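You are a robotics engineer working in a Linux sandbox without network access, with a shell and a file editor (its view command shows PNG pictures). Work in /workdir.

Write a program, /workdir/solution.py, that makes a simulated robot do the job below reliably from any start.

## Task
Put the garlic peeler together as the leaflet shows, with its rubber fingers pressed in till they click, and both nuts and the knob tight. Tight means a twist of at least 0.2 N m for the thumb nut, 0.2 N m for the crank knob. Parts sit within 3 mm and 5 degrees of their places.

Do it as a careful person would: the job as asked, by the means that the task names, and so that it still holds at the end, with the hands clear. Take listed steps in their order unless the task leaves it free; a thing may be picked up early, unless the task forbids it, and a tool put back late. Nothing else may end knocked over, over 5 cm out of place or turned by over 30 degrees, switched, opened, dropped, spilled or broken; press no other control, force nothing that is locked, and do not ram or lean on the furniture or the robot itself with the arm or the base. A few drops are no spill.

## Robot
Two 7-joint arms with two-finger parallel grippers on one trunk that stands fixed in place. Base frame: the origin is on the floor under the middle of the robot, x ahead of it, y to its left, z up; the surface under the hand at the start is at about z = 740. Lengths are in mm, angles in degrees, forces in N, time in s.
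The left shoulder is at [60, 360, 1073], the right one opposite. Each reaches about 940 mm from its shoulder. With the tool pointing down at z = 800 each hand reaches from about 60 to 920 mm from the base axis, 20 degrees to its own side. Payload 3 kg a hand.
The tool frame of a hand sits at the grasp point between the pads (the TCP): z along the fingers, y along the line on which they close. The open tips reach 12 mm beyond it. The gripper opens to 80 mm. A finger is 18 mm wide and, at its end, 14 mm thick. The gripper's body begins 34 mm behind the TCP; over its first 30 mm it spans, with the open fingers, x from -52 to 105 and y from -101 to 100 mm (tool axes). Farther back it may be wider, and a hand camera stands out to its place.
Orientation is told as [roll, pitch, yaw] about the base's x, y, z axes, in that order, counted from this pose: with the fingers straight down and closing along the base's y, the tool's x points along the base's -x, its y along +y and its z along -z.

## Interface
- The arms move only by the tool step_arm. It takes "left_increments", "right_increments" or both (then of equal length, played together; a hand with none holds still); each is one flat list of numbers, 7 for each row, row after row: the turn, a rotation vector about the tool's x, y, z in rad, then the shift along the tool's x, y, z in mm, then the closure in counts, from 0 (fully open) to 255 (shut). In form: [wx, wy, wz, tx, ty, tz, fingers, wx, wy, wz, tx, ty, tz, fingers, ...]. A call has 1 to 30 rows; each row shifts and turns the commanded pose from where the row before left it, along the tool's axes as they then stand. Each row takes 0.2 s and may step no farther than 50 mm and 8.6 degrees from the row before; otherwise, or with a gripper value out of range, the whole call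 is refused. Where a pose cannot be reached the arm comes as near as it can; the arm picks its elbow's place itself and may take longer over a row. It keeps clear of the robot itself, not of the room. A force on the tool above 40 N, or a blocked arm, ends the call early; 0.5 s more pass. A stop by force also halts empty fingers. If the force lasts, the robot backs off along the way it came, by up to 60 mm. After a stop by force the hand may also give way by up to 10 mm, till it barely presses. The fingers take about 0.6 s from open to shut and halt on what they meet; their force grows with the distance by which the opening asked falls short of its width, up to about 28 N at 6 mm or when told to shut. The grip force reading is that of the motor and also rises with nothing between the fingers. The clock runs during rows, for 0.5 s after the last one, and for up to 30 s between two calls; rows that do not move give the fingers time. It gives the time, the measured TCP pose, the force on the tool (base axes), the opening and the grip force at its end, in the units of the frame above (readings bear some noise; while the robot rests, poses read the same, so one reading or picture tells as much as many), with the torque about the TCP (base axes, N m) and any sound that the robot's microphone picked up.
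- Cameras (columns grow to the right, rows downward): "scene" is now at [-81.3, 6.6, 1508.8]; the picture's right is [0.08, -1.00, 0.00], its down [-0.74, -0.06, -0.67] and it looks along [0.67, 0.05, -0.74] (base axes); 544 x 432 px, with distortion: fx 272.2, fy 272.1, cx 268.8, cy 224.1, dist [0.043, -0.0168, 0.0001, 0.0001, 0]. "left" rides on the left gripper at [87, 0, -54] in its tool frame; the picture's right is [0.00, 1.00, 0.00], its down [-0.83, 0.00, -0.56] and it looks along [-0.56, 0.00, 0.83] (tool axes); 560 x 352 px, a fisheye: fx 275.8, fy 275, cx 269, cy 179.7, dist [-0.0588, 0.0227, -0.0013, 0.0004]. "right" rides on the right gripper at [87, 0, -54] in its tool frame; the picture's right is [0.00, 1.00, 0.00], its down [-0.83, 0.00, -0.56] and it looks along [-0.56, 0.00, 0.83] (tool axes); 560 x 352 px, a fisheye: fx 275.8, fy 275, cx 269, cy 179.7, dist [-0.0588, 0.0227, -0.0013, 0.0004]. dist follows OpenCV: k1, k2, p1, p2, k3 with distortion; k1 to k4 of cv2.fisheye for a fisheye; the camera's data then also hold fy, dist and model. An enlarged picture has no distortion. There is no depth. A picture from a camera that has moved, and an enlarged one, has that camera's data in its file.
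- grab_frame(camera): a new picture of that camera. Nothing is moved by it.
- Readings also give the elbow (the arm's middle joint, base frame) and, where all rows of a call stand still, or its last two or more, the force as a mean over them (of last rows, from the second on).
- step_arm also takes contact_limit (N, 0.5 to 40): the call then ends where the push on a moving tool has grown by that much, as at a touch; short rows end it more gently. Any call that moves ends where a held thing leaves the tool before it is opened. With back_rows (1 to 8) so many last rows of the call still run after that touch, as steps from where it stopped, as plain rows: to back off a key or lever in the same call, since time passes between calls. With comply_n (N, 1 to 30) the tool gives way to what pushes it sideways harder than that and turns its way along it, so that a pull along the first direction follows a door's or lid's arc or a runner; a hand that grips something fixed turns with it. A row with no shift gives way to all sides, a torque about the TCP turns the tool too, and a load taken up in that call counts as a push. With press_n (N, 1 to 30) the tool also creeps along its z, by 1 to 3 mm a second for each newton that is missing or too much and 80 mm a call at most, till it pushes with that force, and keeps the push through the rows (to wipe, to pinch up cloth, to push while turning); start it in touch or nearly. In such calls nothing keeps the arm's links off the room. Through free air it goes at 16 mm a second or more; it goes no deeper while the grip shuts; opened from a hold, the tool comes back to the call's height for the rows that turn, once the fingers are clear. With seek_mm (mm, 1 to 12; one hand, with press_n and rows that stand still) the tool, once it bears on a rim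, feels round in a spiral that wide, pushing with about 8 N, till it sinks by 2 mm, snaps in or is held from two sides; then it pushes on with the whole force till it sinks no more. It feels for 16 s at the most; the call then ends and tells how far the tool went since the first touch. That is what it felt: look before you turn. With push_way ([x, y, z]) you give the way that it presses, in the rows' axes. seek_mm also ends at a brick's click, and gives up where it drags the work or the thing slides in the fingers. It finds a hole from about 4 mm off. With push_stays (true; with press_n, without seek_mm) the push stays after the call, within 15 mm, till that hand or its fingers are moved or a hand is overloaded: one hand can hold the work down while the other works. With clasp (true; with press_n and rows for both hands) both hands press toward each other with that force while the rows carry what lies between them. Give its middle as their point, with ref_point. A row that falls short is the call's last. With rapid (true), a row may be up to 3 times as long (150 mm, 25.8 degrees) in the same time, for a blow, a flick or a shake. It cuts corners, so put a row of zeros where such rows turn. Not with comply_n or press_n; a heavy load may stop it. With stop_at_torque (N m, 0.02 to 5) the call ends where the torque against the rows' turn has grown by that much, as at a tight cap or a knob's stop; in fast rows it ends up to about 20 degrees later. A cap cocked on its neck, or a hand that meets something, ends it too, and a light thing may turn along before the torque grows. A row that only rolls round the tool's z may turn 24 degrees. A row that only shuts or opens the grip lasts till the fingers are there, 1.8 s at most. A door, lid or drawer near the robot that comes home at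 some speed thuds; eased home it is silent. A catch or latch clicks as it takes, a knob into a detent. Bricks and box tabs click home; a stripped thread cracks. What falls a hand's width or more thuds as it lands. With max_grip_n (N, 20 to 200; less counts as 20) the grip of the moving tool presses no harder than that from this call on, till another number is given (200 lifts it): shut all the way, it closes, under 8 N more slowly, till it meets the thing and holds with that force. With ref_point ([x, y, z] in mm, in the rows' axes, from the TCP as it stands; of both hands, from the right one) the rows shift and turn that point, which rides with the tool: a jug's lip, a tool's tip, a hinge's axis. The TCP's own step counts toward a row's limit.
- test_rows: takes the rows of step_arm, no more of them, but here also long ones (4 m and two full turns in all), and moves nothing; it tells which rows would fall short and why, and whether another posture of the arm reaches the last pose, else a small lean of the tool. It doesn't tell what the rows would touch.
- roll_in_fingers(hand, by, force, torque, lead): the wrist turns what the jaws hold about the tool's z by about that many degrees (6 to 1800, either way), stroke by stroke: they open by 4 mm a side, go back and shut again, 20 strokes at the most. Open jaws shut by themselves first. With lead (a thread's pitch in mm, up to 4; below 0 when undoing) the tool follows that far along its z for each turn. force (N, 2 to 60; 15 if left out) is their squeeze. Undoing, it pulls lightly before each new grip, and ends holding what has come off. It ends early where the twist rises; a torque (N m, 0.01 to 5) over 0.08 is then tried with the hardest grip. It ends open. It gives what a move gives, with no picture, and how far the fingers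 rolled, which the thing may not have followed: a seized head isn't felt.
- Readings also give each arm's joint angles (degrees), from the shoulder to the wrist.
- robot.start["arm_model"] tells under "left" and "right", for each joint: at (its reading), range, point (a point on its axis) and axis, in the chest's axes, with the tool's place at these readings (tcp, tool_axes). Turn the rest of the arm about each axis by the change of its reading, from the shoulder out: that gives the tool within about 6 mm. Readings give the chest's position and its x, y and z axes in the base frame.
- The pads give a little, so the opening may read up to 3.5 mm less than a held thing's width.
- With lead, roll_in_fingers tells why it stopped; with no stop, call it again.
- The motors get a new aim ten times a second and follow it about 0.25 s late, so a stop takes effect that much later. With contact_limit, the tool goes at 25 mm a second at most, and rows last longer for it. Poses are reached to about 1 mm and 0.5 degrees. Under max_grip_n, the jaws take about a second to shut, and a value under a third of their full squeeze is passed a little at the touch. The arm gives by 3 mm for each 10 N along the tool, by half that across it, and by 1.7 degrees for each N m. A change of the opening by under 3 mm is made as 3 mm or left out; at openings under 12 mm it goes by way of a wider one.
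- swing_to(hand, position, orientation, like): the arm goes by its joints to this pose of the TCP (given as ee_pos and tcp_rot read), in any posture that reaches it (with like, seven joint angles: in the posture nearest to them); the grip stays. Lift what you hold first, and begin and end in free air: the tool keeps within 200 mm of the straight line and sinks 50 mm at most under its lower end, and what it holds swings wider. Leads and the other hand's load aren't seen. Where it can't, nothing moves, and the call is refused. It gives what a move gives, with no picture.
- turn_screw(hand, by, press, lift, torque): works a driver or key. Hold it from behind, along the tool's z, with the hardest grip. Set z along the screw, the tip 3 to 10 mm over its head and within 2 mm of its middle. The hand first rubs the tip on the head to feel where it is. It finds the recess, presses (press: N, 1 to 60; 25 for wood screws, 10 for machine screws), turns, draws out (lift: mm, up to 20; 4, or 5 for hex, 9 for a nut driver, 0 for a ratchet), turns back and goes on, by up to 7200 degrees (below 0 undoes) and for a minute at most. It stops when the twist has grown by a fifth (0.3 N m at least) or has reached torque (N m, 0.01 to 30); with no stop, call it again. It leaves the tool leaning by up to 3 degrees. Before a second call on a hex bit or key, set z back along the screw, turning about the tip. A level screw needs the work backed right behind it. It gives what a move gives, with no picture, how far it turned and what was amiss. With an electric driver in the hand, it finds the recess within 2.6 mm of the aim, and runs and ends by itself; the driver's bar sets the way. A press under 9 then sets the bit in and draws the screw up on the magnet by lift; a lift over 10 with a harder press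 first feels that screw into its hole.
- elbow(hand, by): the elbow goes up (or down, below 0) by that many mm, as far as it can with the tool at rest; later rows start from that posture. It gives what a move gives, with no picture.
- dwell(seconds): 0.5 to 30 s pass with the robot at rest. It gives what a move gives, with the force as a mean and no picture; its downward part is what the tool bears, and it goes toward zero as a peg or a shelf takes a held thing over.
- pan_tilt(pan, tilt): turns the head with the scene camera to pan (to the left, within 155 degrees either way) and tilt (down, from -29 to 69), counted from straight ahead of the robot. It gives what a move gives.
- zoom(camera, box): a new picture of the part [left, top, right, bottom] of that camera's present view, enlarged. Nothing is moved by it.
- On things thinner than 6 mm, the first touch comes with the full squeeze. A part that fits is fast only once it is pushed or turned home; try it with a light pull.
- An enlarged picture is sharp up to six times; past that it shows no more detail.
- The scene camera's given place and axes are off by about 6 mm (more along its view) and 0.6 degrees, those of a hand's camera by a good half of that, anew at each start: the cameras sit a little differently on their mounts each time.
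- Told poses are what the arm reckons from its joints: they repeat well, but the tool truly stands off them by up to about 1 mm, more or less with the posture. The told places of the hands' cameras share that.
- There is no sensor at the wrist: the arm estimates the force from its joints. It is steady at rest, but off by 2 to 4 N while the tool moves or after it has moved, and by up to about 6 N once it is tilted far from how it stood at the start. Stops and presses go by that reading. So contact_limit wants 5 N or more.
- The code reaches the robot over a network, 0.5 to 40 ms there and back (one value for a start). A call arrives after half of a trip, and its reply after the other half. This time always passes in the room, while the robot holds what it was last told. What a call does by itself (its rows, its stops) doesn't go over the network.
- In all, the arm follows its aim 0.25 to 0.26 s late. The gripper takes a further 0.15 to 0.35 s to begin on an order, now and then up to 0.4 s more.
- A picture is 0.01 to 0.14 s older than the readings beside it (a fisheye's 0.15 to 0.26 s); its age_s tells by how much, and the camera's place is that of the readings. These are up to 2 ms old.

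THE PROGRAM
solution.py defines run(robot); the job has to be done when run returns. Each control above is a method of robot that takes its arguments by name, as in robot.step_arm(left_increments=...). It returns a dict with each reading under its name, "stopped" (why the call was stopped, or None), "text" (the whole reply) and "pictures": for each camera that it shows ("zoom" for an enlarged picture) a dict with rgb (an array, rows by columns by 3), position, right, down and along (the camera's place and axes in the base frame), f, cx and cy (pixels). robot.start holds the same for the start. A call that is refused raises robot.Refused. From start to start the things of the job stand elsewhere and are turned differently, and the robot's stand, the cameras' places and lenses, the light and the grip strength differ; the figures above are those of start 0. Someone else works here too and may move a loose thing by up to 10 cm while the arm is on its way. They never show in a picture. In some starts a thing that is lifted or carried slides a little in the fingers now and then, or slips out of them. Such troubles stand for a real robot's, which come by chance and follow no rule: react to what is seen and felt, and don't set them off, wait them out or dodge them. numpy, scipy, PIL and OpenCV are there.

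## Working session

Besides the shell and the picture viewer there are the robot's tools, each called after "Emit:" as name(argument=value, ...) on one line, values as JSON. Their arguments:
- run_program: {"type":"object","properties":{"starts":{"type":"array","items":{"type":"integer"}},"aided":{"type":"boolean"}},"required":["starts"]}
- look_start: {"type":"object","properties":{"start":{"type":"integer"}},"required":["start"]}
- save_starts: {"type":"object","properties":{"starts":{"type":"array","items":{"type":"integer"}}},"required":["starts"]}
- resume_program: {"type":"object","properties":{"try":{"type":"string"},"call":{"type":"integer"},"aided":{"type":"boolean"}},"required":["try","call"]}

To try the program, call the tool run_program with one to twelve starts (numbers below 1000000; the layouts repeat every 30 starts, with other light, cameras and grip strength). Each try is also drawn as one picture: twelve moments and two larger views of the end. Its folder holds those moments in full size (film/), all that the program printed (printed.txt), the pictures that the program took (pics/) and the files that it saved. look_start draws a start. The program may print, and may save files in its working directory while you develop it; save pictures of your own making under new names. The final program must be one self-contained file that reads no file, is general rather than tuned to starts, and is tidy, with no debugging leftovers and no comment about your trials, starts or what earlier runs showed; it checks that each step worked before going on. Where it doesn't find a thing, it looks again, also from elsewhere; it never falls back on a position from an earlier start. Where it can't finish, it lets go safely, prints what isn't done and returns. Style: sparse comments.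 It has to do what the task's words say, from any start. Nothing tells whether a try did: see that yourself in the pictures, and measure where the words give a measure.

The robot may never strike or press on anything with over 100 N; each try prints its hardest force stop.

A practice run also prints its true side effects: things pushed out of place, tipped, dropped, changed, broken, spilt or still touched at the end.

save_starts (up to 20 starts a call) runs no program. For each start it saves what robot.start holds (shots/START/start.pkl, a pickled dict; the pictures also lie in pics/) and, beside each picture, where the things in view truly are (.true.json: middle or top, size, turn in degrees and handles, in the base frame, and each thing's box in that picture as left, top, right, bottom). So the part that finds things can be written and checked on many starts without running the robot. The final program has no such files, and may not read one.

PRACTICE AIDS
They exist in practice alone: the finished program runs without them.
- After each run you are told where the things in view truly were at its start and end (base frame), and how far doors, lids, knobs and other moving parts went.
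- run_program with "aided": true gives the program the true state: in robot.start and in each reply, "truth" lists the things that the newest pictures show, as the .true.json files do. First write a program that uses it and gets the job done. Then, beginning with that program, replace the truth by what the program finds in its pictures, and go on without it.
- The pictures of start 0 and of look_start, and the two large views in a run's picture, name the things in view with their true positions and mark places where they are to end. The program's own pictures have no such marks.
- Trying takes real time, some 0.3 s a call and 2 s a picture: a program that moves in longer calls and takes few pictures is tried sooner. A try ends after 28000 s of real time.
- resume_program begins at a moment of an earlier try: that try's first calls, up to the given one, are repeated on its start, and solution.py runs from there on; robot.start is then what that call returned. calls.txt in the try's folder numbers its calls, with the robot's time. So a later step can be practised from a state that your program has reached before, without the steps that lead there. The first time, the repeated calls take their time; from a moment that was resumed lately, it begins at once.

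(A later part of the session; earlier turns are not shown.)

```bash
cd /workdir; wc -l src/*.py; cat src/a_shapes.py
```

```text
  306 src/a_shapes.py
  214 src/b_vision.py
  178 src/c_survey.py
  331 src/d_arm.py
  154 src/e_plan.py
  349 src/f_job.py
  327 src/g_steps.py
 1859 total
"""Puts the garlic peeler together in the order of its leaflet.

Lengths are in mm and angles in degrees; poses are 4 x 4 matrices in the base frame.
"""
from collections import defaultdict, namedtuple
from contextlib import suppress
from itertools import product

import cv2
import numpy as np
from scipy.optimize import least_squares
from scipy.spatial import ConvexHull

TABLE = 740.0
UP = np.array([0.0, 0.0, 1.0])
inv = np.linalg.inv
norm = np.linalg.norm


class Trouble(Exception):
    """A step did not work out."""


class Stuck(Trouble):
    """There is no way to move a thing as matters stand."""


class Lost(Trouble):
    """A thing is not where it was."""

    def __init__(self, thing, what):
        super().__init__(f'the {thing.kind} {what}')
        self.thing = thing


# ---------------------------------------------------------------- geometry

def shift(x=0.0, y=0.0, z=0.0):
    T = np.eye(4)
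    T[:3, 3] = x, y, z
    return T


def spin(vector):
    T = np.eye(4)
    T[:3, :3] = cv2.Rodrigues(np.radians(np.array(vector, float)))[0]
    return T


def rotation_vector(T):
    return cv2.Rodrigues(T[:3, :3].copy())[0].ravel()


def turn(axis, angle):
    return spin(np.eye(3)['xyz'.index(axis)] * angle)


def flat(x, y, z, yaw=0.0):
    return shift(x, y, z) @ turn('z', yaw)


def apply(T, points):
    return np.asarray(points, float) @ T[:3, :3].T + T[:3, 3]


def bearing(v):
    return np.degrees(np.arctan2(v[1], v[0]))


def wrap(angle, period=360.0):
    return (angle + period / 2) % period - period / 2


def lean(T):
    return np.degrees(np.arccos(np.clip(T[2, 2], -1, 1)))


def angle_between(A, B):
    return np.degrees(norm(rotation_vector(inv(A) @ B)))


def ring(r, z, x=0.0, y=0.0):
    a = np.linspace(0, 2 * np.pi, 12 * int(np.clip(2 + r / 5, 2, 8)), endpoint=False)
    return np.column_stack([x + r * np.cos(a), y + r * np.sin(a), np.full(len(a), z)])


def rosette(outer, inner, z):
    a = np.radians(np.arange(0, 360, 5))
    r = inner + (outer - inner) * (1 + np.cos(6 * a)) / 2
    return np.column_stack([r * np.cos(a), r * np.sin(a), np.full(len(a), z)])


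def star(profile):
    """A six-lobed body as three convex solids, one for each pair of lobes."""
    outlines = [rosette(*row) for row in profile]
    pair = np.r_[-3:4, 33:40]
    return [np.vstack([outline[pair + k] for outline in outlines]) for k in (0, 12, 24)]


def hexagon(across, z):
    a = np.radians(60 * np.arange(6))
    r = across / np.sqrt(3)
    return np.column_stack([r * np.cos(a), r * np.sin(a), np.full(6, z)])


def oblong(hx, hy, z, cut=0.01):
    corner = [(hx, hy - cut), (hx - cut, hy), (cut - hx, hy), (-hx, hy - cut)]
    return np.array([(s * x, s * y, z) for s in (1, -1) for x, y in corner])


def ridges(across, low, high):
    return list(np.stack([hexagon(across, low), hexagon(across, high)], 1))


def stack(*outlines):
    return [np.vstack(pair) for pair in zip(outlines, outlines[1:])]


def lathe(profile, x=0.0):
    return stack(*[ring(r, z, x) for r, z in profile])


def sides(outline):
    return np.stack([outline, np.roll(outline, -1, 0)], 1)


class Shape:
    """What a camera sees of a thing: convex solids for its outline, and sharp edges."""

    def __init__(self, solids=(), edges=(), period=0):
        self.solids = list(solids)
        self.edges = np.concatenate([sides(e) if len(e) > 2 else [e] for e in edges] + [np.zeros((0, 2, 3))])
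        self.points = np.vstack(self.solids + list(edges))
        self.centre = (self.points.min(0) + self.points.max(0)) / 2
        self.radius = norm(self.points - self.centre, axis=1).max()
        self.period = period
        self.faces = [ConvexHull(solid).equations for solid in self.solids if np.ptp(solid[:, 2]) > 0]

    def hides(self, points, eye):
        rays = (eye - points) / norm(eye - points, axis=1)[:, None]
        hidden = np.zeros(len(points), bool)
        for faces in self.faces:
            toward = rays @ faces[:, :3].T + 1e-12
            t = -(points @ faces[:, :3].T + faces[:, 3] + 0.05) / toward
            hidden |= np.where(toward < 0, t, 0).max(1).clip(0) < np.where(toward > 0, t, np.inf).min(1)
        return hidden


# ---------------------------------------------------------------- the parts

POST = 98.0
HANDLE = 65.6
SHAFT_HOLE = 62.0
ROTOR_HOLES = [41.0 * np.array([np.cos(a), np.sin(a)]) for a in np.radians(60 * np.arange(6))]
BLOCK_HOLES = [(x, y) for x in (-70, -30, 10) for y in (-22, 22)]
STUD = [(4, 104), (4, 114.5), (3, 116)]
CRANK_SIDE = [(-12.5, 6.7), (-6.6, 12.6), (6.6, 12.6), (68.2, 8.6), (76, 3.1)]
CRANK_PLATE = np.array([(x, y, 11.8) for x, y in CRANK_SIDE] + [(x, -y, 11.8) for x, y in CRANK_SIDE[::-1]])
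LOBED = star([(14.5, 12.5, 5.8), (14.5, 12.5, 14.7), (13, 11.2, 16)]) + lathe([(13, 4.4), (12.5, 14.7), (11.2, 16)])
CAP = lathe([(10.3, 16), (10.3, 17.4), (9.1, 18.5)])
COLLAR = lathe([(8, 0), (8, 5)])
RIBS = [(r, z + dz) for z in (14, 20, 26, 32) for r, dz in ((6.1, -2), (7.05, 0), (6.1, 2))]

SHAPES = {
    'base': Shape(sum((lathe([(8, 60), (8, 92), (4, 92)] + STUD, x) for x in (-POST, POST)), []),
                  [oblong(115, 65, 14)] + [ring(r, z, x) for x in (-POST, POST)
                                           for r, z in ((8, 92), (3, 116))], 180),
    'boss': Shape([], [ring(14, 22), ring(11, 25), ring(3.25, 42)]),
    'stud': Shape(lathe(STUD), [ring(3, 116)]),
    'bearing': Shape([], [ring(10.35, 10)]),
    'pan': Shape([], [ring(77, 22), ring(75.8, 22), ring(14.3, 2.5)]),
    'rotor': Shape([], [ring(61, 10), ring(13.9, 34.6), hexagon(12.6, 34.6)]
                   + [ring(4.22, 10, *h) for h in ROTOR_HOLES], 60),
    'finger': Shape(lathe([(2.8, 0), (4, 2), (4, 8), (7.9, 8), (7.9, 11), (6.1, 11)] + RIBS
                          + [(5.8, 38), (3.8, 40)])),
    'shaft': Shape(stack(hexagon(12, 2), hexagon(12, 14)) + lathe([(7, 14), (7, 64)])
                   + stack(hexagon(11, 64), hexagon(11, 74.3), hexagon(8.6, 75.5))
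                   + lathe([(4, 75.5), (4, 86.2), (3, 87.5)]),
                   [ring(7, 64), hexagon(11, 64), hexagon(11, 74.3), hexagon(8.6, 75.5), ring(3, 87.5)]
                   + ridges(11, 64, 74.3) + ridges(12, 2, 14), 60),
    'drum': Shape([], [ring(69.5, 72.5), ring(64.8, 72.5)]),
    'bar': Shape([], [oblong(113.3, 18.7, 10, 3), ring(10.35, 10)]
                 + [ring(4.22, 10, x) for x in (-POST, POST)], 180),
    'nut': Shape(LOBED, [rosette(13, 11.2, 16), rosette(4.3, 3.75, 16)], 60),
    'bush': Shape(lathe([(9.3, 0.5), (10, 1.5), (10, 10), (14, 10), (14, 18)]), [ring(14, 18), ring(8.27, 18)]),
    'crank': Shape(lathe([(9.8, 18.2), (11.3, 38.2), (9, 46.4)], HANDLE) + stack(CRANK_PLATE - 11.5 * UP, CRANK_PLATE),
                   [hexagon(12.6, 12), ring(9, 46.4, HANDLE)] + [CRANK_PLATE[[k - 1, k]] for k in (-1, 0, 1)], 360),
    'knob': Shape(LOBED + CAP, [rosette(13, 11.2, 16), ring(9.1, 18.5)], 60),
    'block': Shape([], [oblong(90, 40, 20, 2.5)] + [ring(4.4, 20, *h) for h in BLOCK_HOLES], 360),
}
TOPPLED_SHAPES = {
    'nut': Shape(LOBED + COLLAR, [rosette(4.3, 3.75, 16), ring(4.1, 0)], 60),
    'knob': Shape(LOBED + COLLAR + CAP + lathe([(9.1, 18.5), (6, 19.5), (2, 20)]), [ring(4.1, 0)], 60),
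}


def shape_of(kind, pose):
    return TOPPLED_SHAPES[kind] if kind in TOPPLED_SHAPES and lean(pose) > 25 else SHAPES.get(kind)


def box(hx, hy, low, high, x=0.0):
    return x, hx, hy, 0.0, 0.0, low, high


def rod(r, low, high, x=0.0, bore=0.0):
    return x, 0.0, 0.0, bore, r, low, high


BODIES = {
    'base': [box(115, 65, 0, 14), rod(14, 14, 25), rod(5, 25, 42)]
            + [rod(r, low, high, x) for x in (-POST, POST) for r, low, high in ((8, 14, 92), (4, 92, 116))],
    'pan': [rod(70, 0, 2.5), rod(74, 2.5, 11, bore=68), rod(77, 11, 22, bore=71)],
    'rotor': [rod(61, 0, 10), rod(14, 10, 35)],
    'finger': [rod(4, 0, 8), rod(7.5, 8, 40)],
    'shaft': [rod(7, 0, 75), rod(4, 75, 88)],
    'drum': [rod(69.5, 0, 72.5, bore=64.8)],
    'bar': [box(113.5, 19, 0, 10)],
    'rails': [box(5, 28, 0, 18, x) for x in (-56, 56)] + [box(56, 5, 0, 8)],
    'nut': [rod(14, 0, 16)],
    'bush': [rod(10, 0, 10), rod(14, 10, 18)],
    'crank': [box(44, 12.6, 0, 12, 32), rod(11.5, 12, 48, HANDLE)],
    'knob': [rod(14, 0, 19)],
    'block': [box(90, 40, 0, 20)],
    'leaflet': [box(20, 240, 0, 305, 20)],
}


class Thing:
    """A part or an obstacle where it was last seen."""

    def __init__(self, kind, pose):
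        self.kind = kind
        self.body = np.array(BODIES[kind], float)
        self.fitted = self.seen = False
        self.riders = []
        self.solids = []
        cloud = []
        for x, hx, hy, bore, r, low, high in self.body:
            outlines = [ring(r, z, x) if r else oblong(hx, hy, z) + (x, 0, 0) for z in (low, high)]
            self.solids += [] if bore else stack(*outlines)
            cloud += [a + t * (b - a) for a, b in sides(outlines[0]) for t in np.arange(0, 1, 8 / norm(b - a))]
            cloud += list(outlines[1])
            grid = np.mgrid[-hx - r:hx + r:9, -hy - r:hy + r:9].reshape(2, -1).T
            cloud += [(x + u, v, 0) for u, v in grid if not low and corner_distance(abs(u) - hx, abs(v) - hy) < r - 3]
        self.cloud = np.array(cloud)
        self.radius = norm(self.cloud, axis=1).max()
        self.pose = self.origin = pose

    @property
    def pose(self):
        return self._pose

    @pose.setter
    def pose(self, T):
        cloud = apply(T, self.cloud)
        self.shape = shape_of(self.kind, T)
        self._pose, self.bounds = T, np.array([cloud.min(0) - 1, cloud.max(0) + 1])

    @property
    def place(self):
        return self.pose[:3, 3]

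    def move(self, pose):
        for rider in self.riders:
            rider.move(pose @ inv(self.pose) @ rider.pose)
        self.pose = pose

    def distance(self, points):
        px, py, pz = apply(inv(self.pose), points).T[..., None]
        x, hx, hy, bore, r, low, high = self.body.T
        across = np.maximum(corner_distance(np.abs(px - x) - hx, np.abs(py) - hy) - r, bore - np.hypot(px - x, py))
        return corner_distance(across, np.maximum(low - pz, pz - high)).min(1)


def corner_distance(a, b):
    return np.hypot(np.maximum(a, 0), np.maximum(b, 0)) + np.minimum(np.maximum(a, b), 0)


LYING = shift(z=20) @ turn('y', -92.2)
SAGGING = shift(14) @ turn('y', 5.5) @ shift(-14)
# how a part may lie after a fall, and the round section by which it is picked up then: a point on its axis, its width
LOBED_STANCES = [turn('x', 180)] + [turn('x', a) @ turn('z', b) for a in (90, 38) for b in (0, 30)]
TUMBLES = {
    'shaft': ([turn('y', 90) @ turn('z', a) for a in (0, 30)], (0, 0, 24), 14),
    'nut': (LOBED_STANCES, (0, 0, 14), 27),
    'knob': (LOBED_STANCES, (0, 0, 15), 27),
    'bush': ([turn('x', 90), turn('x', 68), turn('x', 180)], (0, 0, 17), 28),
    'crank': ([turn('x', 90), turn('x', -90), turn('y', 152)], (HANDLE, 0, 36), 22),
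}


def resting(kind, x, y, yaw):
    """The pose of a thing as it lies on the table."""
    if kind in ('finger', 'shaft'):
        return flat(x, y, TABLE + 7.4, yaw) @ inv(LYING) @ shift(z=-24 * (kind == 'shaft'))
    return flat(x, y, TABLE, yaw)


def set_down(thing, T):
    """The thing, turned like T, on the table over the origin."""
    cloud = apply(T, thing.cloud)
    return shift(*-(cloud.min(0) + cloud.max(0))[:2] / 2, TABLE - cloud[:, 2].min()) @ T


def toppled(thing):
    return thing.kind in TUMBLES and lean(thing.pose) > 45
```

```bash
cd /workdir; cat src/f_job.py
```

```text
# ---------------------------------------------------------------- finding, taking and putting down

COUNTS = {'finger': 6, 'nut': 2}
THREADED = ('nut', 'knob')
FOUND = 0.45


class Workbench(Cell):
    def first(self, kind):
        if not self.all(kind):
            raise Trouble(f'the {kind} is not to be seen')
        return self.all(kind)[0]

    def loose(self, kinds=GRIPS):
        return [thing for thing in self.things if thing.kind in kinds and not thing.fitted]

    def missing(self):
        return [kind for kind in PATCHES for _ in range(COUNTS.get(kind, 1) - len(self.all(kind)))]

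    def scene_views(self):
        for arm in self.arms:
            arm.park()
        self.call('pan_tilt', pan=3, tilt=50)
        self.call('dwell', seconds=0.5)
        whole = View(self.robot.grab_frame(camera='scene')['pictures']['scene'], self.scene)
        views = []
        for xs in ((190, 560), (540, 980)):
            for ys in ((-660, -180), (-200, 280), (260, 740)):
                uv = whole.project([(x, y, z) for x in xs for y in ys for z in (TABLE, TABLE + 60)])
                low, high = np.maximum(uv.min(0) - 2, 0), np.minimum(uv.max(0) + 2, whole.rgb.shape[1::-1])
                views.append(View(self.zoom(self.scene, low, high), self.scene))
        return views

    def take_stock(self, views):
        """Renews what is known of the loose things."""
        self.top = Chart(views)
        self.things = [thing for thing in self.things if thing.fitted]
        self.things += filter(None, [self.top.leaflet()])
        self.add_missing(self.top)

    def add_missing(self, chart):
        for thing in self.things:
            chart.account(thing)
        for kind in self.missing():
            thing = (kind != 'shaft' or kind in self.strayed) and chart.find(kind, self.things, self.doubts[kind])
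            if thing:
                if kind in self.strayed and thing.radius < 50:
                    self.perch(thing, chart.clearest(thing.place).pose[:3, 3])
                self.things.append(thing)
                self.add_belongings(thing, self.strayed)

    def perch(self, thing, eye):
        """Raises a small part along the line of sight onto what would otherwise hide it."""
        centre = apply(thing.pose, thing.shape.centre)
        ray = (eye - centre) / (eye - centre)[2]
        below = [other for other in self.things if other.kind in ('base', 'pan', 'rotor', 'bar', 'block')]
        for lift in np.arange(36, 4, -1.0):
            foot = centre + lift * ray - (centre[2] - TABLE + 1) * UP
            if any(other.distance(foot[None])[0] < 0.5 for other in below):
                thing.pose = shift(*lift * ray) @ thing.pose
                return

    def add_belongings(self, thing, but=()):
        thing.riders = [part for part in belongings(thing) if not self.all(part.kind) and part.kind not in but]
        self.things += thing.riders

    def look_around(self):
        """Searches with the hands' cameras for what the head's camera has not found."""
        for arm in self.arms:
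            for x, y in ((720, 200), (440, 200), (440, 440), (720, 440)):
                centre = np.array([x, y * arm.sign, TABLE])
                tool = facing(0, -25)
                tool = shift(*(centre - (tool @ arm.eye @ shift(z=340))[:3, 3])) @ tool
                if self.missing() and arm.strain(tool) < 1.5 and arm.room(tool) > 25:
                    arm.travel(tool)
                    self.add_missing(Chart([arm.look(centre[None], 400, None)[0]]))
            arm.park()
        if self.all('block') and not self.all('shaft'):
            self.add_belongings(self.first('block'))

    def survey(self):
        self.take_stock(self.scene_views())
        self.look_around()

    def get_bearings(self):
        """Finds everything, and the errors in the three cameras' mounts."""
        views = self.scene_views()
        self.take_stock(views)
        marks = sorted([self.first('rotor'), self.first('block')], key=lambda thing: -thing.place[1])
        marks.append(self.first('base'))
        seen = [(self.top.clearest(thing.place), thing.shape, thing.pose) for thing in marks]
        for arm, thing in zip(self.arms, marks):
            self.calibrate_hand(arm, thing)
            if arm.sign * marks[2].place[1] >= 0:
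                self.measure(arm, marks[2], facing(0))
            arm.park()
        misfit, _ = calibrate(self.scene, seen, [thing.pose for thing in marks])
        if misfit > 4:
            raise Trouble('the cameras disagree')
        self.take_stock(views)
        self.first('base').move(resting('base', *marks[2].place[:2], bearing(marks[2].pose[:, 0])))
        self.look_around()

    def calibrate_hand(self, arm, thing):
        sightings = []
        azimuth = arm.coordinates(thing.pose @ facing(0))[1]
        for yaw, pitch in ((60, 0), (0, 25), (-30, 0), (-120, 0)):
            tools = []
            for a, p in product((0, 20, -20), (0, -15, 15, -35)):
                tool = facing(azimuth + (yaw + a) * arm.sign, pitch + p)
                tool = shift(*(thing.place - apply(tool @ arm.eye, (0, 0, 140 + 1.3 * thing.shape.radius)))) @ tool
                if arm.room(tool) > 25:
                    tools.append((arm.strain(tool) + abs(a) / 50 + abs(p) / 40, tool))
            cost, tool = min(tools, key=lambda pair: pair[0], default=(np.inf, None))
            if cost < np.inf:
                arm.travel(tool)
                view, _ = arm.look(apply(thing.pose, thing.shape.points), 14 if sightings else 35, thing)
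                T, share = locate(view, thing.shape, thing.pose, 14 if sightings else 35, 6, (9, 9, 9, 1, 1, 3))
                if share < FOUND:
                    raise Lost(thing, 'is not where it was')
                thing.move(resting(thing.kind, *T[:2, 3], bearing(T[:, 0])))
                sightings.append((view, thing.shape, T))
        for _ in range(3 if len(sightings) >= 3 else 0):
            misfit, T = calibrate(arm.camera, sightings)
            if misfit < 0.3:
                return thing.move(T)
            sightings = [(view, shape, locate(view, shape, T, 5, 0, (9, 9, 9, 1, 1, 3))[0])
                         for view, shape, _ in sightings]
        if len(sightings) < 3 or misfit > 0.8:
            raise Trouble(f'the {arm.side} camera could not be checked')
        thing.move(T)

    def spot(self, arm, thing, span, sweep, shape=None, offset=np.eye(4), earlier=None):
        """Looks at a thing, or at a mark on it, from where the hand is; an earlier view adds the height."""
        shape = shape or thing.shape
        T = thing.pose @ offset
        stray = thing.kind in self.strayed and thing in self.loose()
        doubt = stray and not thing.seen
        view, _ = arm.look(apply(T, shape.points), span + (shape.radius / 2 + 15 if doubt else 4), thing)
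        lying = 45 < lean(T) < 165
        twist = 3.0 if shape.period or lying else 0.01
        frame = shift(*apply(T, shape.centre))
        tries = [T, nudge(frame, (0, 0, 0, 0, 0, 180)) @ T] if lying and not thing.seen else [T]
        tries += [T @ SAGGING] if thing.kind == 'crank' and T[2, 3] > TABLE + 100 else []
        U, share = max((locate(view, shape, U, span, sweep * (twist > 1), (6, 6, 1, 0.01, 0.01, twist))
                        for U in tries), key=lambda fit: fit[1])
        if doubt and share < 0.78:
            U, share = max((U, share), self.examine(view, thing), key=lambda fit: fit[1])
        if share < (0.3 if stray and not doubt else FOUND):
            self.doubts[thing.kind].append(apply(T, shape.centre))
            raise Lost(thing, 'is not where it was')
        if earlier and norm(apply(U, shape.centre)[:2] - frame[:2, 3]) < (6 if stray else 2.5):
            tilt = 2.0 if stray else 0.01
            U, _ = refine([earlier, view], shape, U, frame, (6, 6, 3, tilt, tilt, twist), 3 if stray else 1.5)
        if thing.fitted or thing.kind == 'base':
            U[2, 3] = T[2, 3]
        thing.move(U @ inv(offset))
        thing.seen = True
        return view

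    def examine(self, view, thing):
        """Fits a part that may have fallen: whichever way up, on the table or on top of something."""
        kind = thing.kind
        stances, anchor, _ = TUMBLES.get(kind, ([], None, 0))
        anchor = anchor if kind == 'crank' else thing.shape.centre
        seen_at = apply(thing.pose, anchor)
        ray = self.head - seen_at
        fits, expected = [], max(0, thing.bounds[0, 2] - TABLE)
        for height in [expected] + [z for z in (0, 12, 24) if abs(z - expected) > 5]:
            for T in [thing.pose if kind == 'finger' else np.eye(4)] + stances:
                T = shift(z=height) @ set_down(thing, T)
                point, shape, level = apply(T, anchor), shape_of(kind, T), abs(T[2, 2]) > 0.99
                T = shift(*(seen_at + ray / ray[2] * (point[2] - seen_at[2]) - point)) @ T
                sweep = min(shape.period / 2, 14 if kind == 'bar' else 180) if level else 180
                tilt = 0.01 if level and not height else 3
                T, _ = locate(view, shape, T, 22, sweep, (6, 6, 3, tilt, tilt, 3), shift(*apply(T, anchor)))
                T, share = refine([view], shape, T, T @ shift(*shape.centre),
                                  (2, 2, 2, tilt, tilt, 12 if shape.period == 60 else tilt), 1.2)
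                lift = apply(T, thing.cloud)[:, 2].min() - TABLE
                fits.append((T, share - max(abs(lift - expected) / 300, (-5 - lift) / 15)))
            if max(share for _, share in fits) > 0.65:
                break
        return max(fits, key=lambda fit: fit[1])

    def measure(self, arm, thing, tool, mark=None, offset=np.eye(4)):
        """Goes and looks, with the hand turned like the tool."""
        shape = SHAPES[mark or thing.kind]
        arm.travel(viewpoint(arm, tool, thing, shape, thing.pose @ offset))
        sweep = 30 if shape.period == 60 or thing.kind == 'finger' else 14
        return self.spot(arm, thing, max(12, shape.radius / 4), sweep, shape, offset)

    def take(self, thing, planner):
        """Lifts a thing as the planner says, once it and its close neighbours have been seen from near by."""
        arm, grip, pose, _, _ = required(planner(self.arms), thing)
        arm.other.park()
        arm.open(grip.width + PLAY, wait=False)
        hand = apply(pose @ grip.tool, np.vstack(jaws(grip.width + PLAY) + [PALM]))
        for other in self.things:
            if other is not thing and other.shape and not other.seen and other.distance(hand).min() < 6:
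                self.measure(arm, other, pose @ grip.tool)
        view = self.measure(arm, thing, pose @ grip.tool)
        plan = planner([arm])
        if not plan:
            return None
        grip, thing.pose = plan.grip, plan.pose
        arm.open(grip.width + PLAY, wait=False)
        rise = max(36, thing.bounds[1, 2] + 25 - (thing.pose @ grip.tool)[2, 3])
        arm.travel(shift(z=rise) @ thing.pose @ grip.tool)
        self.spot(arm, thing, 5, 5, earlier=view)
        self.grasp(arm, thing, grip, rise - 10)
        return plan

    def grasp(self, arm, thing, grip, rise):
        tool = thing.pose @ grip.tool
        arm.glide(shift(z=rise) @ tool)
        arm.trim(shift(z=rise) @ tool)
        reached = arm.slide((0, 0, tool[2, 3] - arm.pose[2, 3]), 5, contact_limit=9)
        if reached or arm.pose[2, 3] - tool[2, 3] < 2.5:
            arm.shut()
        squared = thing.kind == 'finger' and grip.width < 30
        if abs(arm.width - (14 if squared else grip.width)) > 5:
            arm.shunned.append((tool, 5, 7))
            self.let_go(arm, grip.width + PLAY)
            raise Lost(thing, 'could not be gripped')
        for other in self.things:
            other.riders = [rider for rider in other.riders if rider is not thing]
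        for rider in thing.riders:
            rider.fitted = True
        if squared:
            skew = wrap(bearing(arm.pose[:, 1]) + 90 - bearing(thing.pose[:, 2]), 180)
            thing.pose = nudge(shift(*arm.pose[:3, 3]), (0, 0, 0, 0, 0, skew)) @ thing.pose
        arm.load, arm.hold = thing, inv(arm.pose) @ thing.pose
        thing.origin, thing.riders = thing.pose, []
        arm.slide((0, 0, 25), 6, 0)
        arm.slide((0, 0, 15), 10, 3)

    def check_hold(self, arm):
        """Sees how the part sits in the fingers."""
        thing = arm.load
        view, tool = arm.look(apply(arm.pose @ arm.hold, thing.shape.points), 10, thing)
        twist = 3.0 if thing.shape.period or thing.kind == 'finger' else 1.0
        held = tool @ arm.hold
        spins = thing.kind in THREADED or thing.kind == 'shaft' and lean(thing.origin) > 45 and lean(arm.hold) > 150
        T, share = locate(view, thing.shape, held, 3, 30 if spins else 3, (3, 2, 0.3, 1, 2, twist), tool)
        held = held @ turn('z', bearing((inv(held) @ T)[:, 0])) if spins else held
        for drop in (0, 8, 16, 24):
            if share < 0.55 or not drop and norm(apply(T - held, thing.shape.centre)) > 2.5:
                U, better = locate(view, thing.shape, shift(z=-drop) @ held, 6, 18, (4, 4, 1, 1, 1, 6),
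                                   tool @ turn('x', 90))
                if better > share + 0.12:
                    T, share = U, better
        slide = inv(T) @ held
        if share >= FOUND:
            arm.hold = inv(tool) @ T
        if share < FOUND or norm(apply(slide - np.eye(4), inv(arm.hold)[:3, 3])) > 7 or angle_between(T, held) > 12:
            raise Trouble(f'the {thing.kind} has slid in the hand')

    def lower(self, arm, goal, contact):
        """Lowers the load until it is in its place or bears on something."""
        tool = goal @ inv(arm.hold)
        arm.glide(shift(z=contact + 3.5) @ tool, 8)
        arm.trim(shift(z=contact + 3.5) @ tool, arm.hold[:3, 3])
        arm.sink(goal[2, 3] - 1.5)

    def let_go(self, arm, opening):
        arm.open(opening)
        arm.slide((0, 0, 20), 7, 0)
        arm.slide((0, 0, 25), rest=3)

    def put_down(self, arm, goal):
        thing = arm.load
        arm.travel(shift(z=40) @ goal @ inv(arm.hold))
        self.lower(arm, goal, 30)
        self.let_go(arm, arm.girth + PLAY)
        thing.pose, thing.seen = shift(z=goal[2, 3] - thing.place[2]) @ thing.pose, False

    def put_anywhere(self, arm, stance):
        """Lets the load go just over a free spot, turned like the stance; it may fall over there."""
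        thing = arm.load
        palm = apply(set_down(thing, stance) @ inv(arm.hold), PALM)
        for T in self.free_spots(thing, stance, 45):
            T = shift(z=max(3, TABLE + 3 - palm[:, 2].min())) @ T
            if effort(arm, T @ inv(arm.hold), arm.girth + PLAY, thing, 100) < 2.5:
                self.put_down(arm, T)
                return self.strayed.add(thing.kind)
        self.put_down(arm, thing.origin)

    def put_back(self, arm):
        """Puts the load down where it came from, or else on a free spot."""
        thing = arm.load
        _, goal = easiest(arm, alike(thing, thing.origin), Grip(inv(arm.hold), arm.girth, 0), thing)
        if goal is not None:
            self.put_down(arm, goal)
        else:
            self.put_anywhere(arm, turn('y', 35) if thing.kind in FROM_THE_TOP else facing(0) @ arm.hold)

    def free_spots(self, thing, stance, step):
        """Poses on the bare table, the roomiest and handiest first."""
        spots = []
        for yaw in range(0, 360, step):
            T = set_down(thing, turn('z', yaw) @ stance)
            area = apply(T, thing.cloud[::2])
            for x in range(300, 721, 30):
                for y in range(-420, 421, 30):
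                    gap = self.gap(area + (x, y, 0), [thing])
                    if gap > 10 and self.top.on_table(ring(thing.radius + 30, TABLE, x, y)):
                        cost = np.hypot(x - 480, y) / 400 + norm(thing.place[:2] - (x, y)) / 800 - gap / 40
                        spots.append((cost + 0.25 * self.luck.random(), shift(x, y) @ T))
        return [T for _, T in sorted(spots, key=lambda spot: spot[0])]

    def set_aside(self, thing, usable):
        """Moves a thing to a free spot at which it is usable."""
        arms = [arm for arm in self.arms if choose([arm], thing, None, any_grip(thing))]
        if not arms:
            return self.make_room(thing)
        stance = thing.pose if toppled(thing) else np.eye(4) if thing.kind != 'finger' else inv(LYING)
        for T in self.free_spots(thing, stance, 45 if len(alike(thing, stance)) < 3 else 360)[:200]:
            def planner(arms):
                return choose(arms, thing, alike(thing, T), any_grip(thing))

            then = suppose({thing: T}, usable)
            if then and then.cost < (4.5 if toppled(thing) else 2) and planner(arms):
                plan = self.take(thing, planner)
                return plan and self.put_down(plan.arm, plan.goal @ plan.grip.tool @ plan.arm.hold)
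        raise Stuck(f'there is no spot for the {thing.kind}')

    def grippable(self, thing):
        return choose(self.arms, thing, None, any_grip(thing))

    def make_room(self, thing):
        """Moves a neighbour that keeps the hands from a thing."""
        neighbours = sorted(self.loose(), key=lambda other: other.distance(thing.place[None])[0])[1:6]
        for other in sorted(neighbours, key=lambda other: other.kind == 'shaft'):
            if suppose({other: AWAY}, self.grippable, thing) and self.grippable(other):
                return self.set_aside(other, lambda: self.grippable(thing) and self.grippable(other))
        raise Stuck(f'the {thing.kind} is out of reach')


def cheapest(things, planner):
    plans = [(planner(thing), thing) for thing in things]
    return min((pair for pair in plans if pair[0]), key=lambda pair: pair[0].cost, default=(None, None))[1]


def required(plan, thing):
    if not plan:
        raise Stuck(f'the {thing.kind} is out of reach')
    return plan
```

```bash
cd /workdir; cat src/g_steps.py
```

```text
# ---------------------------------------------------------------- the steps of the leaflet

STEPS = ['pan', 'rotor'] + ['finger'] * 6 + ['shaft', 'drum', 'bar', 'nut', 'nut', 'bush', 'crank', 'knob']
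PITCH = 1.5

# What a part is centred by, and its height over the table. Counted from its place: how high it is clear of all,
# where it can first meet something, and how far it has to sink by a light touch. Last, the push that it gets.
Seat = namedtuple('Seat', 'on height clear contact entered push')
SEATS = {
    'pan': Seat('base', 14, 38, 11, 8, 0),
    'rotor': Seat('base', 25, 27, 17, 3, 18),
    'finger': Seat('rotor', 27, 16, 8, 2, 30),
    'shaft': Seat('rotor', 45.5, 45, 14.1, 3, 20),
    'drum': Seat('rotor', 18.5, 124, 18, 8, 0),
    'bar': Seat('base', 92, 50, 24, 3, 12),
    'nut': Seat('base', 102, 24, 14, 11.5, 10),
    'bush': Seat('bar', 92, 50, 28, 3, 28),
    'crank': Seat('shaft', 110, 32, 11, 3, 20),
    'knob': Seat('shaft', 122, 22, 11, 9.5, 10),
}
CRANK_STOP = shift(77, -27.5, 144) @ facing(180, -80)


class Assembly(Workbench):
    def support(self, kind):
        return next((thing for thing in self.all(SEATS[kind].on) if thing.fitted), self.first('base'))

    def goals(self, kind):
        """The poses that a part of this kind may take next."""
        support = self.support(kind)
        T = flat(*support.place[:2], TABLE + SEATS[kind].height, bearing(support.pose[:, 0]))
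        if kind in COUNTS:
            places = [T @ shift(*p) for p in (ROTOR_HOLES if kind == 'finger' else ((POST, 0), (-POST, 0)))]
            taken = [thing.place for thing in self.all(kind) if thing.fitted]
            places = [U for U in places if all(norm(U[:2, 3] - p[:2]) > 15 for p in taken)]
            return turned(max(places, key=lambda U: U[0, 3]), 15)
        return turned(T, {'crank': 60, 'knob': 20}.get(kind, SYMMETRY[kind]))

    def best_goal(self, arm, thing, grip):
        goals = [shift(z=2) @ T for T in self.goals(thing.kind)]
        _, goal = easiest(arm, goals, grip, thing, SEATS[thing.kind].clear + 20)
        return None if goal is None else shift(z=-2) @ goal

    def planner(self, thing, arms):
        """How to take a part: to fit it, to pass it to the other hand, or to tip it up."""
        kind = thing.kind
        if lean(thing.pose) < 45 and kind != 'finger':
            return choose(arms, thing, self.goals(kind), GRIPS[kind], SEATS[kind].clear + 20)
        if kind not in FROM_THE_TOP:
            return choose(arms, thing, None, tumbled_pinches(thing, (48, 43)))
        givers = [arm for arm in arms if self.best_goal(arm.other, thing, FROM_THE_TOP[kind]) is not None]
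        return choose(givers, thing, None, GRIPS[kind] if kind == 'finger' else tumbled_pinches(thing, (0,)))

    def clear_ahead(self):
        """Sets aside what could no longer be gripped when its turn comes."""
        for other in [part for part in self.loose() if norm(part.place - self.first('base').place) < 260] * 2:
            earlier = {part: self.goals(part.kind)[0] for part in self.loose(STEPS[:STEPS.index(other.kind)])}
            alone = {part: AWAY for part in self.loose() if part is not other} | earlier
            if earlier and other.kind != 'shaft' and not suppose(alone, self.grippable, other):
                with suppress(Stuck):
                    self.set_aside(other, lambda: suppose(earlier, self.planner, other, self.arms))

    def fetch(self, kind):
        """Gets a part of this kind into the hand that will fit it."""
        parts = self.loose([kind])
        if not parts:
            raise Trouble(f'a {kind} is not to be seen')
        parts = [part for part in parts if part.bounds[0, 2] > TABLE + 25] or parts
        self.clear_ahead()
        for _ in range(10):
            thing = cheapest(parts, lambda part: self.planner(part, self.arms))
            if not thing:
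                thing = cheapest(parts, self.grippable) or parts[0]
                self.set_aside(thing, lambda: self.planner(thing, self.arms))
                continue
            plan = self.take(thing, lambda arms: self.planner(thing, arms))
            if plan and lean(thing.pose) < 45:
                return plan.arm
            if plan and kind in FROM_THE_TOP:
                return self.hand_over(plan.arm)
            if plan:
                self.put_anywhere(plan.arm, facing(0, -24 if lean(thing.pose) < 135 else -31) @ plan.arm.hold)
        raise Trouble(f'the {kind} is out of reach')

    def hand_over(self, giver):
        """Passes a part that lay flat to the other hand, which takes it from its top."""
        taker, thing = giver.other, giver.load
        grip = FROM_THE_TOP[thing.kind]
        for z, x in [(z, x) for z in range(830, 980, 30) for x in (470, 430, 510)]:
            offer = shift(x, 0, z) @ facing(-90 * giver.sign, -45)
            reach = offer @ giver.hold @ grip.tool
            if giver.room(offer) > 15 and min(self.clearance(reach @ shift(*back), 30, [thing])
                                              for back in ((0, 0, 0), (-45, 0, -70))) > 15:
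                break
        giver.travel(offer)
        self.check_hold(giver)
        thing.pose = giver.pose @ giver.hold
        taker.open(28, wait=False)
        taker.travel(thing.pose @ grip.tool @ shift(z=-130))
        try:
            self.receive(taker, thing, grip)
        except Trouble:
            taker.open(28)
            taker.withdraw(100)
            taker.park()
            raise
        giver.open(28)
        taker.load = thing
        giver.withdraw(120)
        giver.park()
        return taker

    def receive(self, taker, thing, grip):
        reach, views, period = thing.pose @ grip.tool, [], thing.shape.period
        for back in ((-45, 0, -70), (0, 0, -30)):
            taker.glide(reach @ shift(*back), 30)
            views.append(taker.look(apply(thing.pose, thing.shape.points), 8, thing)[0])
            slack = (3, 3, 1.5, 1, 1, 0.01 + period / 20)
            thing.pose, share = locate(views[-1], thing.shape, thing.pose, 4, period / 2, slack, reach)
            if share < 0.35:
                raise Trouble(f'the {thing.kind} is not seen by the other hand')
        thing.pose, _ = refine(views, thing.shape, thing.pose, reach, (3, 3, 3, 2, 2, 0.01), 1.5)
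        roll = bearing((inv(thing.pose) @ reach)[:, 0])
        reach = thing.pose @ turn('z', roll) @ grip.tool
        taker.glide(reach @ shift(z=-22))
        taker.trim(reach @ shift(z=-22))
        if not taker.slide(reach[:3, 3] - taker.pose[:3, 3], 4, contact_limit=8):
            raise Trouble('the hands met')
        taker.hold = inv(taker.pose) @ thing.pose
        taker.shut()
        if taker.width < 8:
            raise Trouble(f'the other hand missed the {thing.kind}')

    def sight_seat(self, arm, kind, goal):
        """Measures what the part is to sit on; returns the goal as corrected."""
        support, tool = self.support(kind), goal @ inv(arm.hold)
        relative = inv(support.pose) @ goal
        if kind == 'bar':
            ends = []
            for x in (-POST, POST):
                self.measure(arm, support, tool, 'stud', shift(x))
                ends.append(apply(support.pose, (x, 0, 0)))
            support.move(flat(*np.mean(ends, 0), bearing(ends[1] - ends[0])))
        else:
            marks = {'pan': ('boss',), 'rotor': ('boss',), 'nut': ('stud', shift(relative[0, 3])),
                     'bush': ('bearing',), 'knob': ('stud', shift(z=-28.5))}
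            self.measure(arm, support, tool, *marks.get(kind, ()))
        return support.pose @ relative

    def insert(self, arm):
        """Brings the load down into its place, or onto its thread; returns that place."""
        thing = arm.load
        seat = SEATS[thing.kind]
        for _ in range(3):
            self.check_hold(arm)
            goal = self.best_goal(arm, thing, Grip(inv(arm.hold), arm.girth, 0))
            if goal is None:
                break
            goal = self.sight_seat(arm, thing.kind, goal)
            arm.travel(shift(z=seat.clear) @ goal @ inv(arm.hold))
            self.check_hold(arm)
            if thing.kind in THREADED and (norm(arm.hold[:2, 3]) > 2.5 or lean(arm.hold) < 175):
                break
            arm.glide(shift(z=seat.clear) @ goal @ inv(arm.hold))
            self.snapped = False
            (self.lower_over_studs if thing.kind == 'bar' else self.lower)(arm, goal, seat.contact)
            if seat.push and thing.place[2] - goal[2, 3] > seat.entered:
                arm.seek(seat.push)
            if thing.place[2] - goal[2, 3] < seat.entered and self.press_home(arm):
                return goal
            arm.slide((0, 0, goal[2, 3] + seat.clear - thing.place[2]), 5, 3)
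        raise Trouble(f'the {thing.kind} does not go in')

    def lower_over_studs(self, arm, goal, contact):
        """Sees that both studs have entered the bar; pushed with one end still on top, it would tilt and jam."""
        tops = shift(z=contact) @ goal
        for size in (0, 1.8, 2.5, 3.2):
            self.lower(arm, shift(z=-2) @ tops, 2)
            if size:
                arm.stir(shift(z=-3.5) @ tops, size)
            arm.sink(tops[2, 3] - 6)
            self.check_hold(arm)
            if apply(arm.pose @ arm.hold, [(POST, 0, 0), (-POST, 0, 0)])[:, 2].max() < tops[2, 3] - 2.5:
                return arm.sink(goal[2, 3] - 1.5)
            arm.slide((0, 0, 20), 4, 3)
            self.check_hold(arm)
        raise Trouble('the bar does not go over the studs')

    def press_home(self, arm):
        """Pushes the load home and tells whether it is; a finger has to click."""
        kind = arm.load.kind
        if kind == 'finger':
            for force in (18, 31):
                if not self.snapped:
                    arm.press(force)
            return self.snapped
        if SEATS[kind].push and kind not in THREADED:
            arm.press(SEATS[kind].push)
        return True

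    def tamp(self, arm):
        """Pushes the bush down with the fingertips on its flange, where it cannot slide between them."""
        arm.open(arm.girth + PLAY)
        arm.slide((0, 0, 13), 5)
        arm.open(18)
        arm.press(31)

    def crank_stop(self, helper):
        """A pose in which the shut jaws keep the crank from going round, near the line of the posts."""
        base = self.first('base').pose
        base = base @ turn('z', 0 if base[1, 0] * helper.sign > 0 else 180)
        for a in sorted(range(-90, 91, 6), key=abs):
            stop = base @ turn('z', a) @ CRANK_STOP
            way = [stop @ shift(z=-back) for back in (0, 20, 50, 110)]
            if all(self.clearance(T, 0) > 2 and helper.strain(T) < 2 for T in way):
                return stop
        raise Trouble('the crank cannot be held')

    def screw_on(self, arm, goal):
        """Turns the load down and tells whether it got tight; for the knob the other hand holds the crank."""
        helper = arm.other if arm.load.kind == 'knob' else None
        if not helper:
            return self.turn_down(arm, goal)
        stop = self.crank_stop(helper)
        helper.counts = 255
        helper.travel(stop @ shift(z=-110))
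        try:
            helper.slide(stop[:3, 3] - helper.pose[:3, 3], 8, contact_limit=8)
            return self.turn_down(arm, goal)
        finally:
            helper.withdraw(110)
            helper.park()

    def turn_down(self, arm, goal):
        thing, left = arm.load, arm.load.place[2] - goal[2, 3]
        upright = arm.coordinates(goal @ GRIPS[thing.kind][0].tool) * (1, 1, 1, 0, 0, 0) + (0, 0, 0, 0, 0, 40)
        upright = shift(*-goal[:3, 3]) @ arm.from_coordinates(upright)
        for angle in (720, 720, 720, 360, 360, 360):
            arm.open(42, wait=False)
            reply = self.call('roll_in_fingers', hand=arm.side, by=angle, force=25, torque=0.28, lead=PITCH)
            left = max(0, left - PITCH * reply['fingers rolled'] / 360)
            thing.pose = shift(*thing.place[:2], goal[2, 3] + left)
            arm.glide(shift(*thing.place) @ upright)
            if (reply['stopped'] or left < 1) and self.tighten(arm, thing, upright):
                return left < 3
        return False

    def tighten(self, arm, thing, upright):
        """Twists until, twice running, the torque has risen or the part has stayed behind the slipping jaws."""
        firm, stopped, before = 0, False, np.nan
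        for _ in range(7):
            view, _ = arm.look(apply(thing.pose, thing.shape.points), 10, thing)
            T, share = locate(view, thing.shape, thing.pose, 6, 30, (6, 6, 0.5, 0.01, 0.01, 3))
            angle = bearing(T[:, 0]) if share > FOUND else np.nan
            firm = firm + 1 if stopped or abs(wrap(angle - before, 60)) < 11 else 0
            if share > FOUND:
                thing.pose = flat(*T[:2, 3], thing.place[2], angle)
            if firm == 2:
                return True
            arm.trim(shift(*thing.place) @ upright)
            stopped, before = arm.twist(), angle
            arm.glide(shift(*thing.place) @ upright)
        return False

    def fit(self, kind):
        for _ in range(2):
            arm = self.fetch(kind)
            thing = arm.load
            goal = self.insert(arm)
            if kind in THREADED and not self.screw_on(arm, goal):
                print(f'Not done: the {kind} does not get tight')
            if kind == 'bush':
                self.tamp(arm)
            self.let_go(arm, arm.girth + PLAY + 2)
            if kind not in THREADED:
                thing.pose = goal
            if kind in THREADED or kind == 'finger' or self.sits(arm, thing):
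                thing.pose = shift(z=goal[2, 3] - thing.place[2]) @ thing.pose
                thing.fitted = self.support(kind).fitted = True
                return self.support(kind).riders.append(thing)
        raise Trouble(f'the {kind} does not sit in its place')

    def sits(self, arm, thing):
        place = thing.place
        self.spot(arm, thing, 9, 6)
        return norm(thing.place - place) < 4.5

    def persist(self, step, *arguments):
        """Does a step; after trouble it frees the hands, looks at the table anew and tries again."""
        self.doubts.clear()
        for attempt in range(8):
            try:
                if attempt:
                    self.free_hands()
                    self.survey()
                return step(*arguments)
            except (Trouble, self.robot.Refused) as trouble:
                print(f'Trouble: {trouble}')
                if isinstance(trouble, Lost):
                    self.strayed.add(trouble.thing.kind)
        raise Trouble('giving up')

    def free_hands(self):
        for arm in self.arms:
            if arm.load:
                arm.other.park()
                self.put_back(arm)
        for arm in self.arms:
            arm.park()


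def run(robot):
    job = Assembly(robot)
    done = 0
    try:
        job.persist(job.get_bearings)
        for kind in STEPS:
            job.persist(job.fit, kind)
            done += 1
    except Trouble:
        print('Not done:', ', '.join(STEPS[done:]))
    try:
        job.persist(job.free_hands)
    except Trouble:
        print('Not done: clearing the hands')
```

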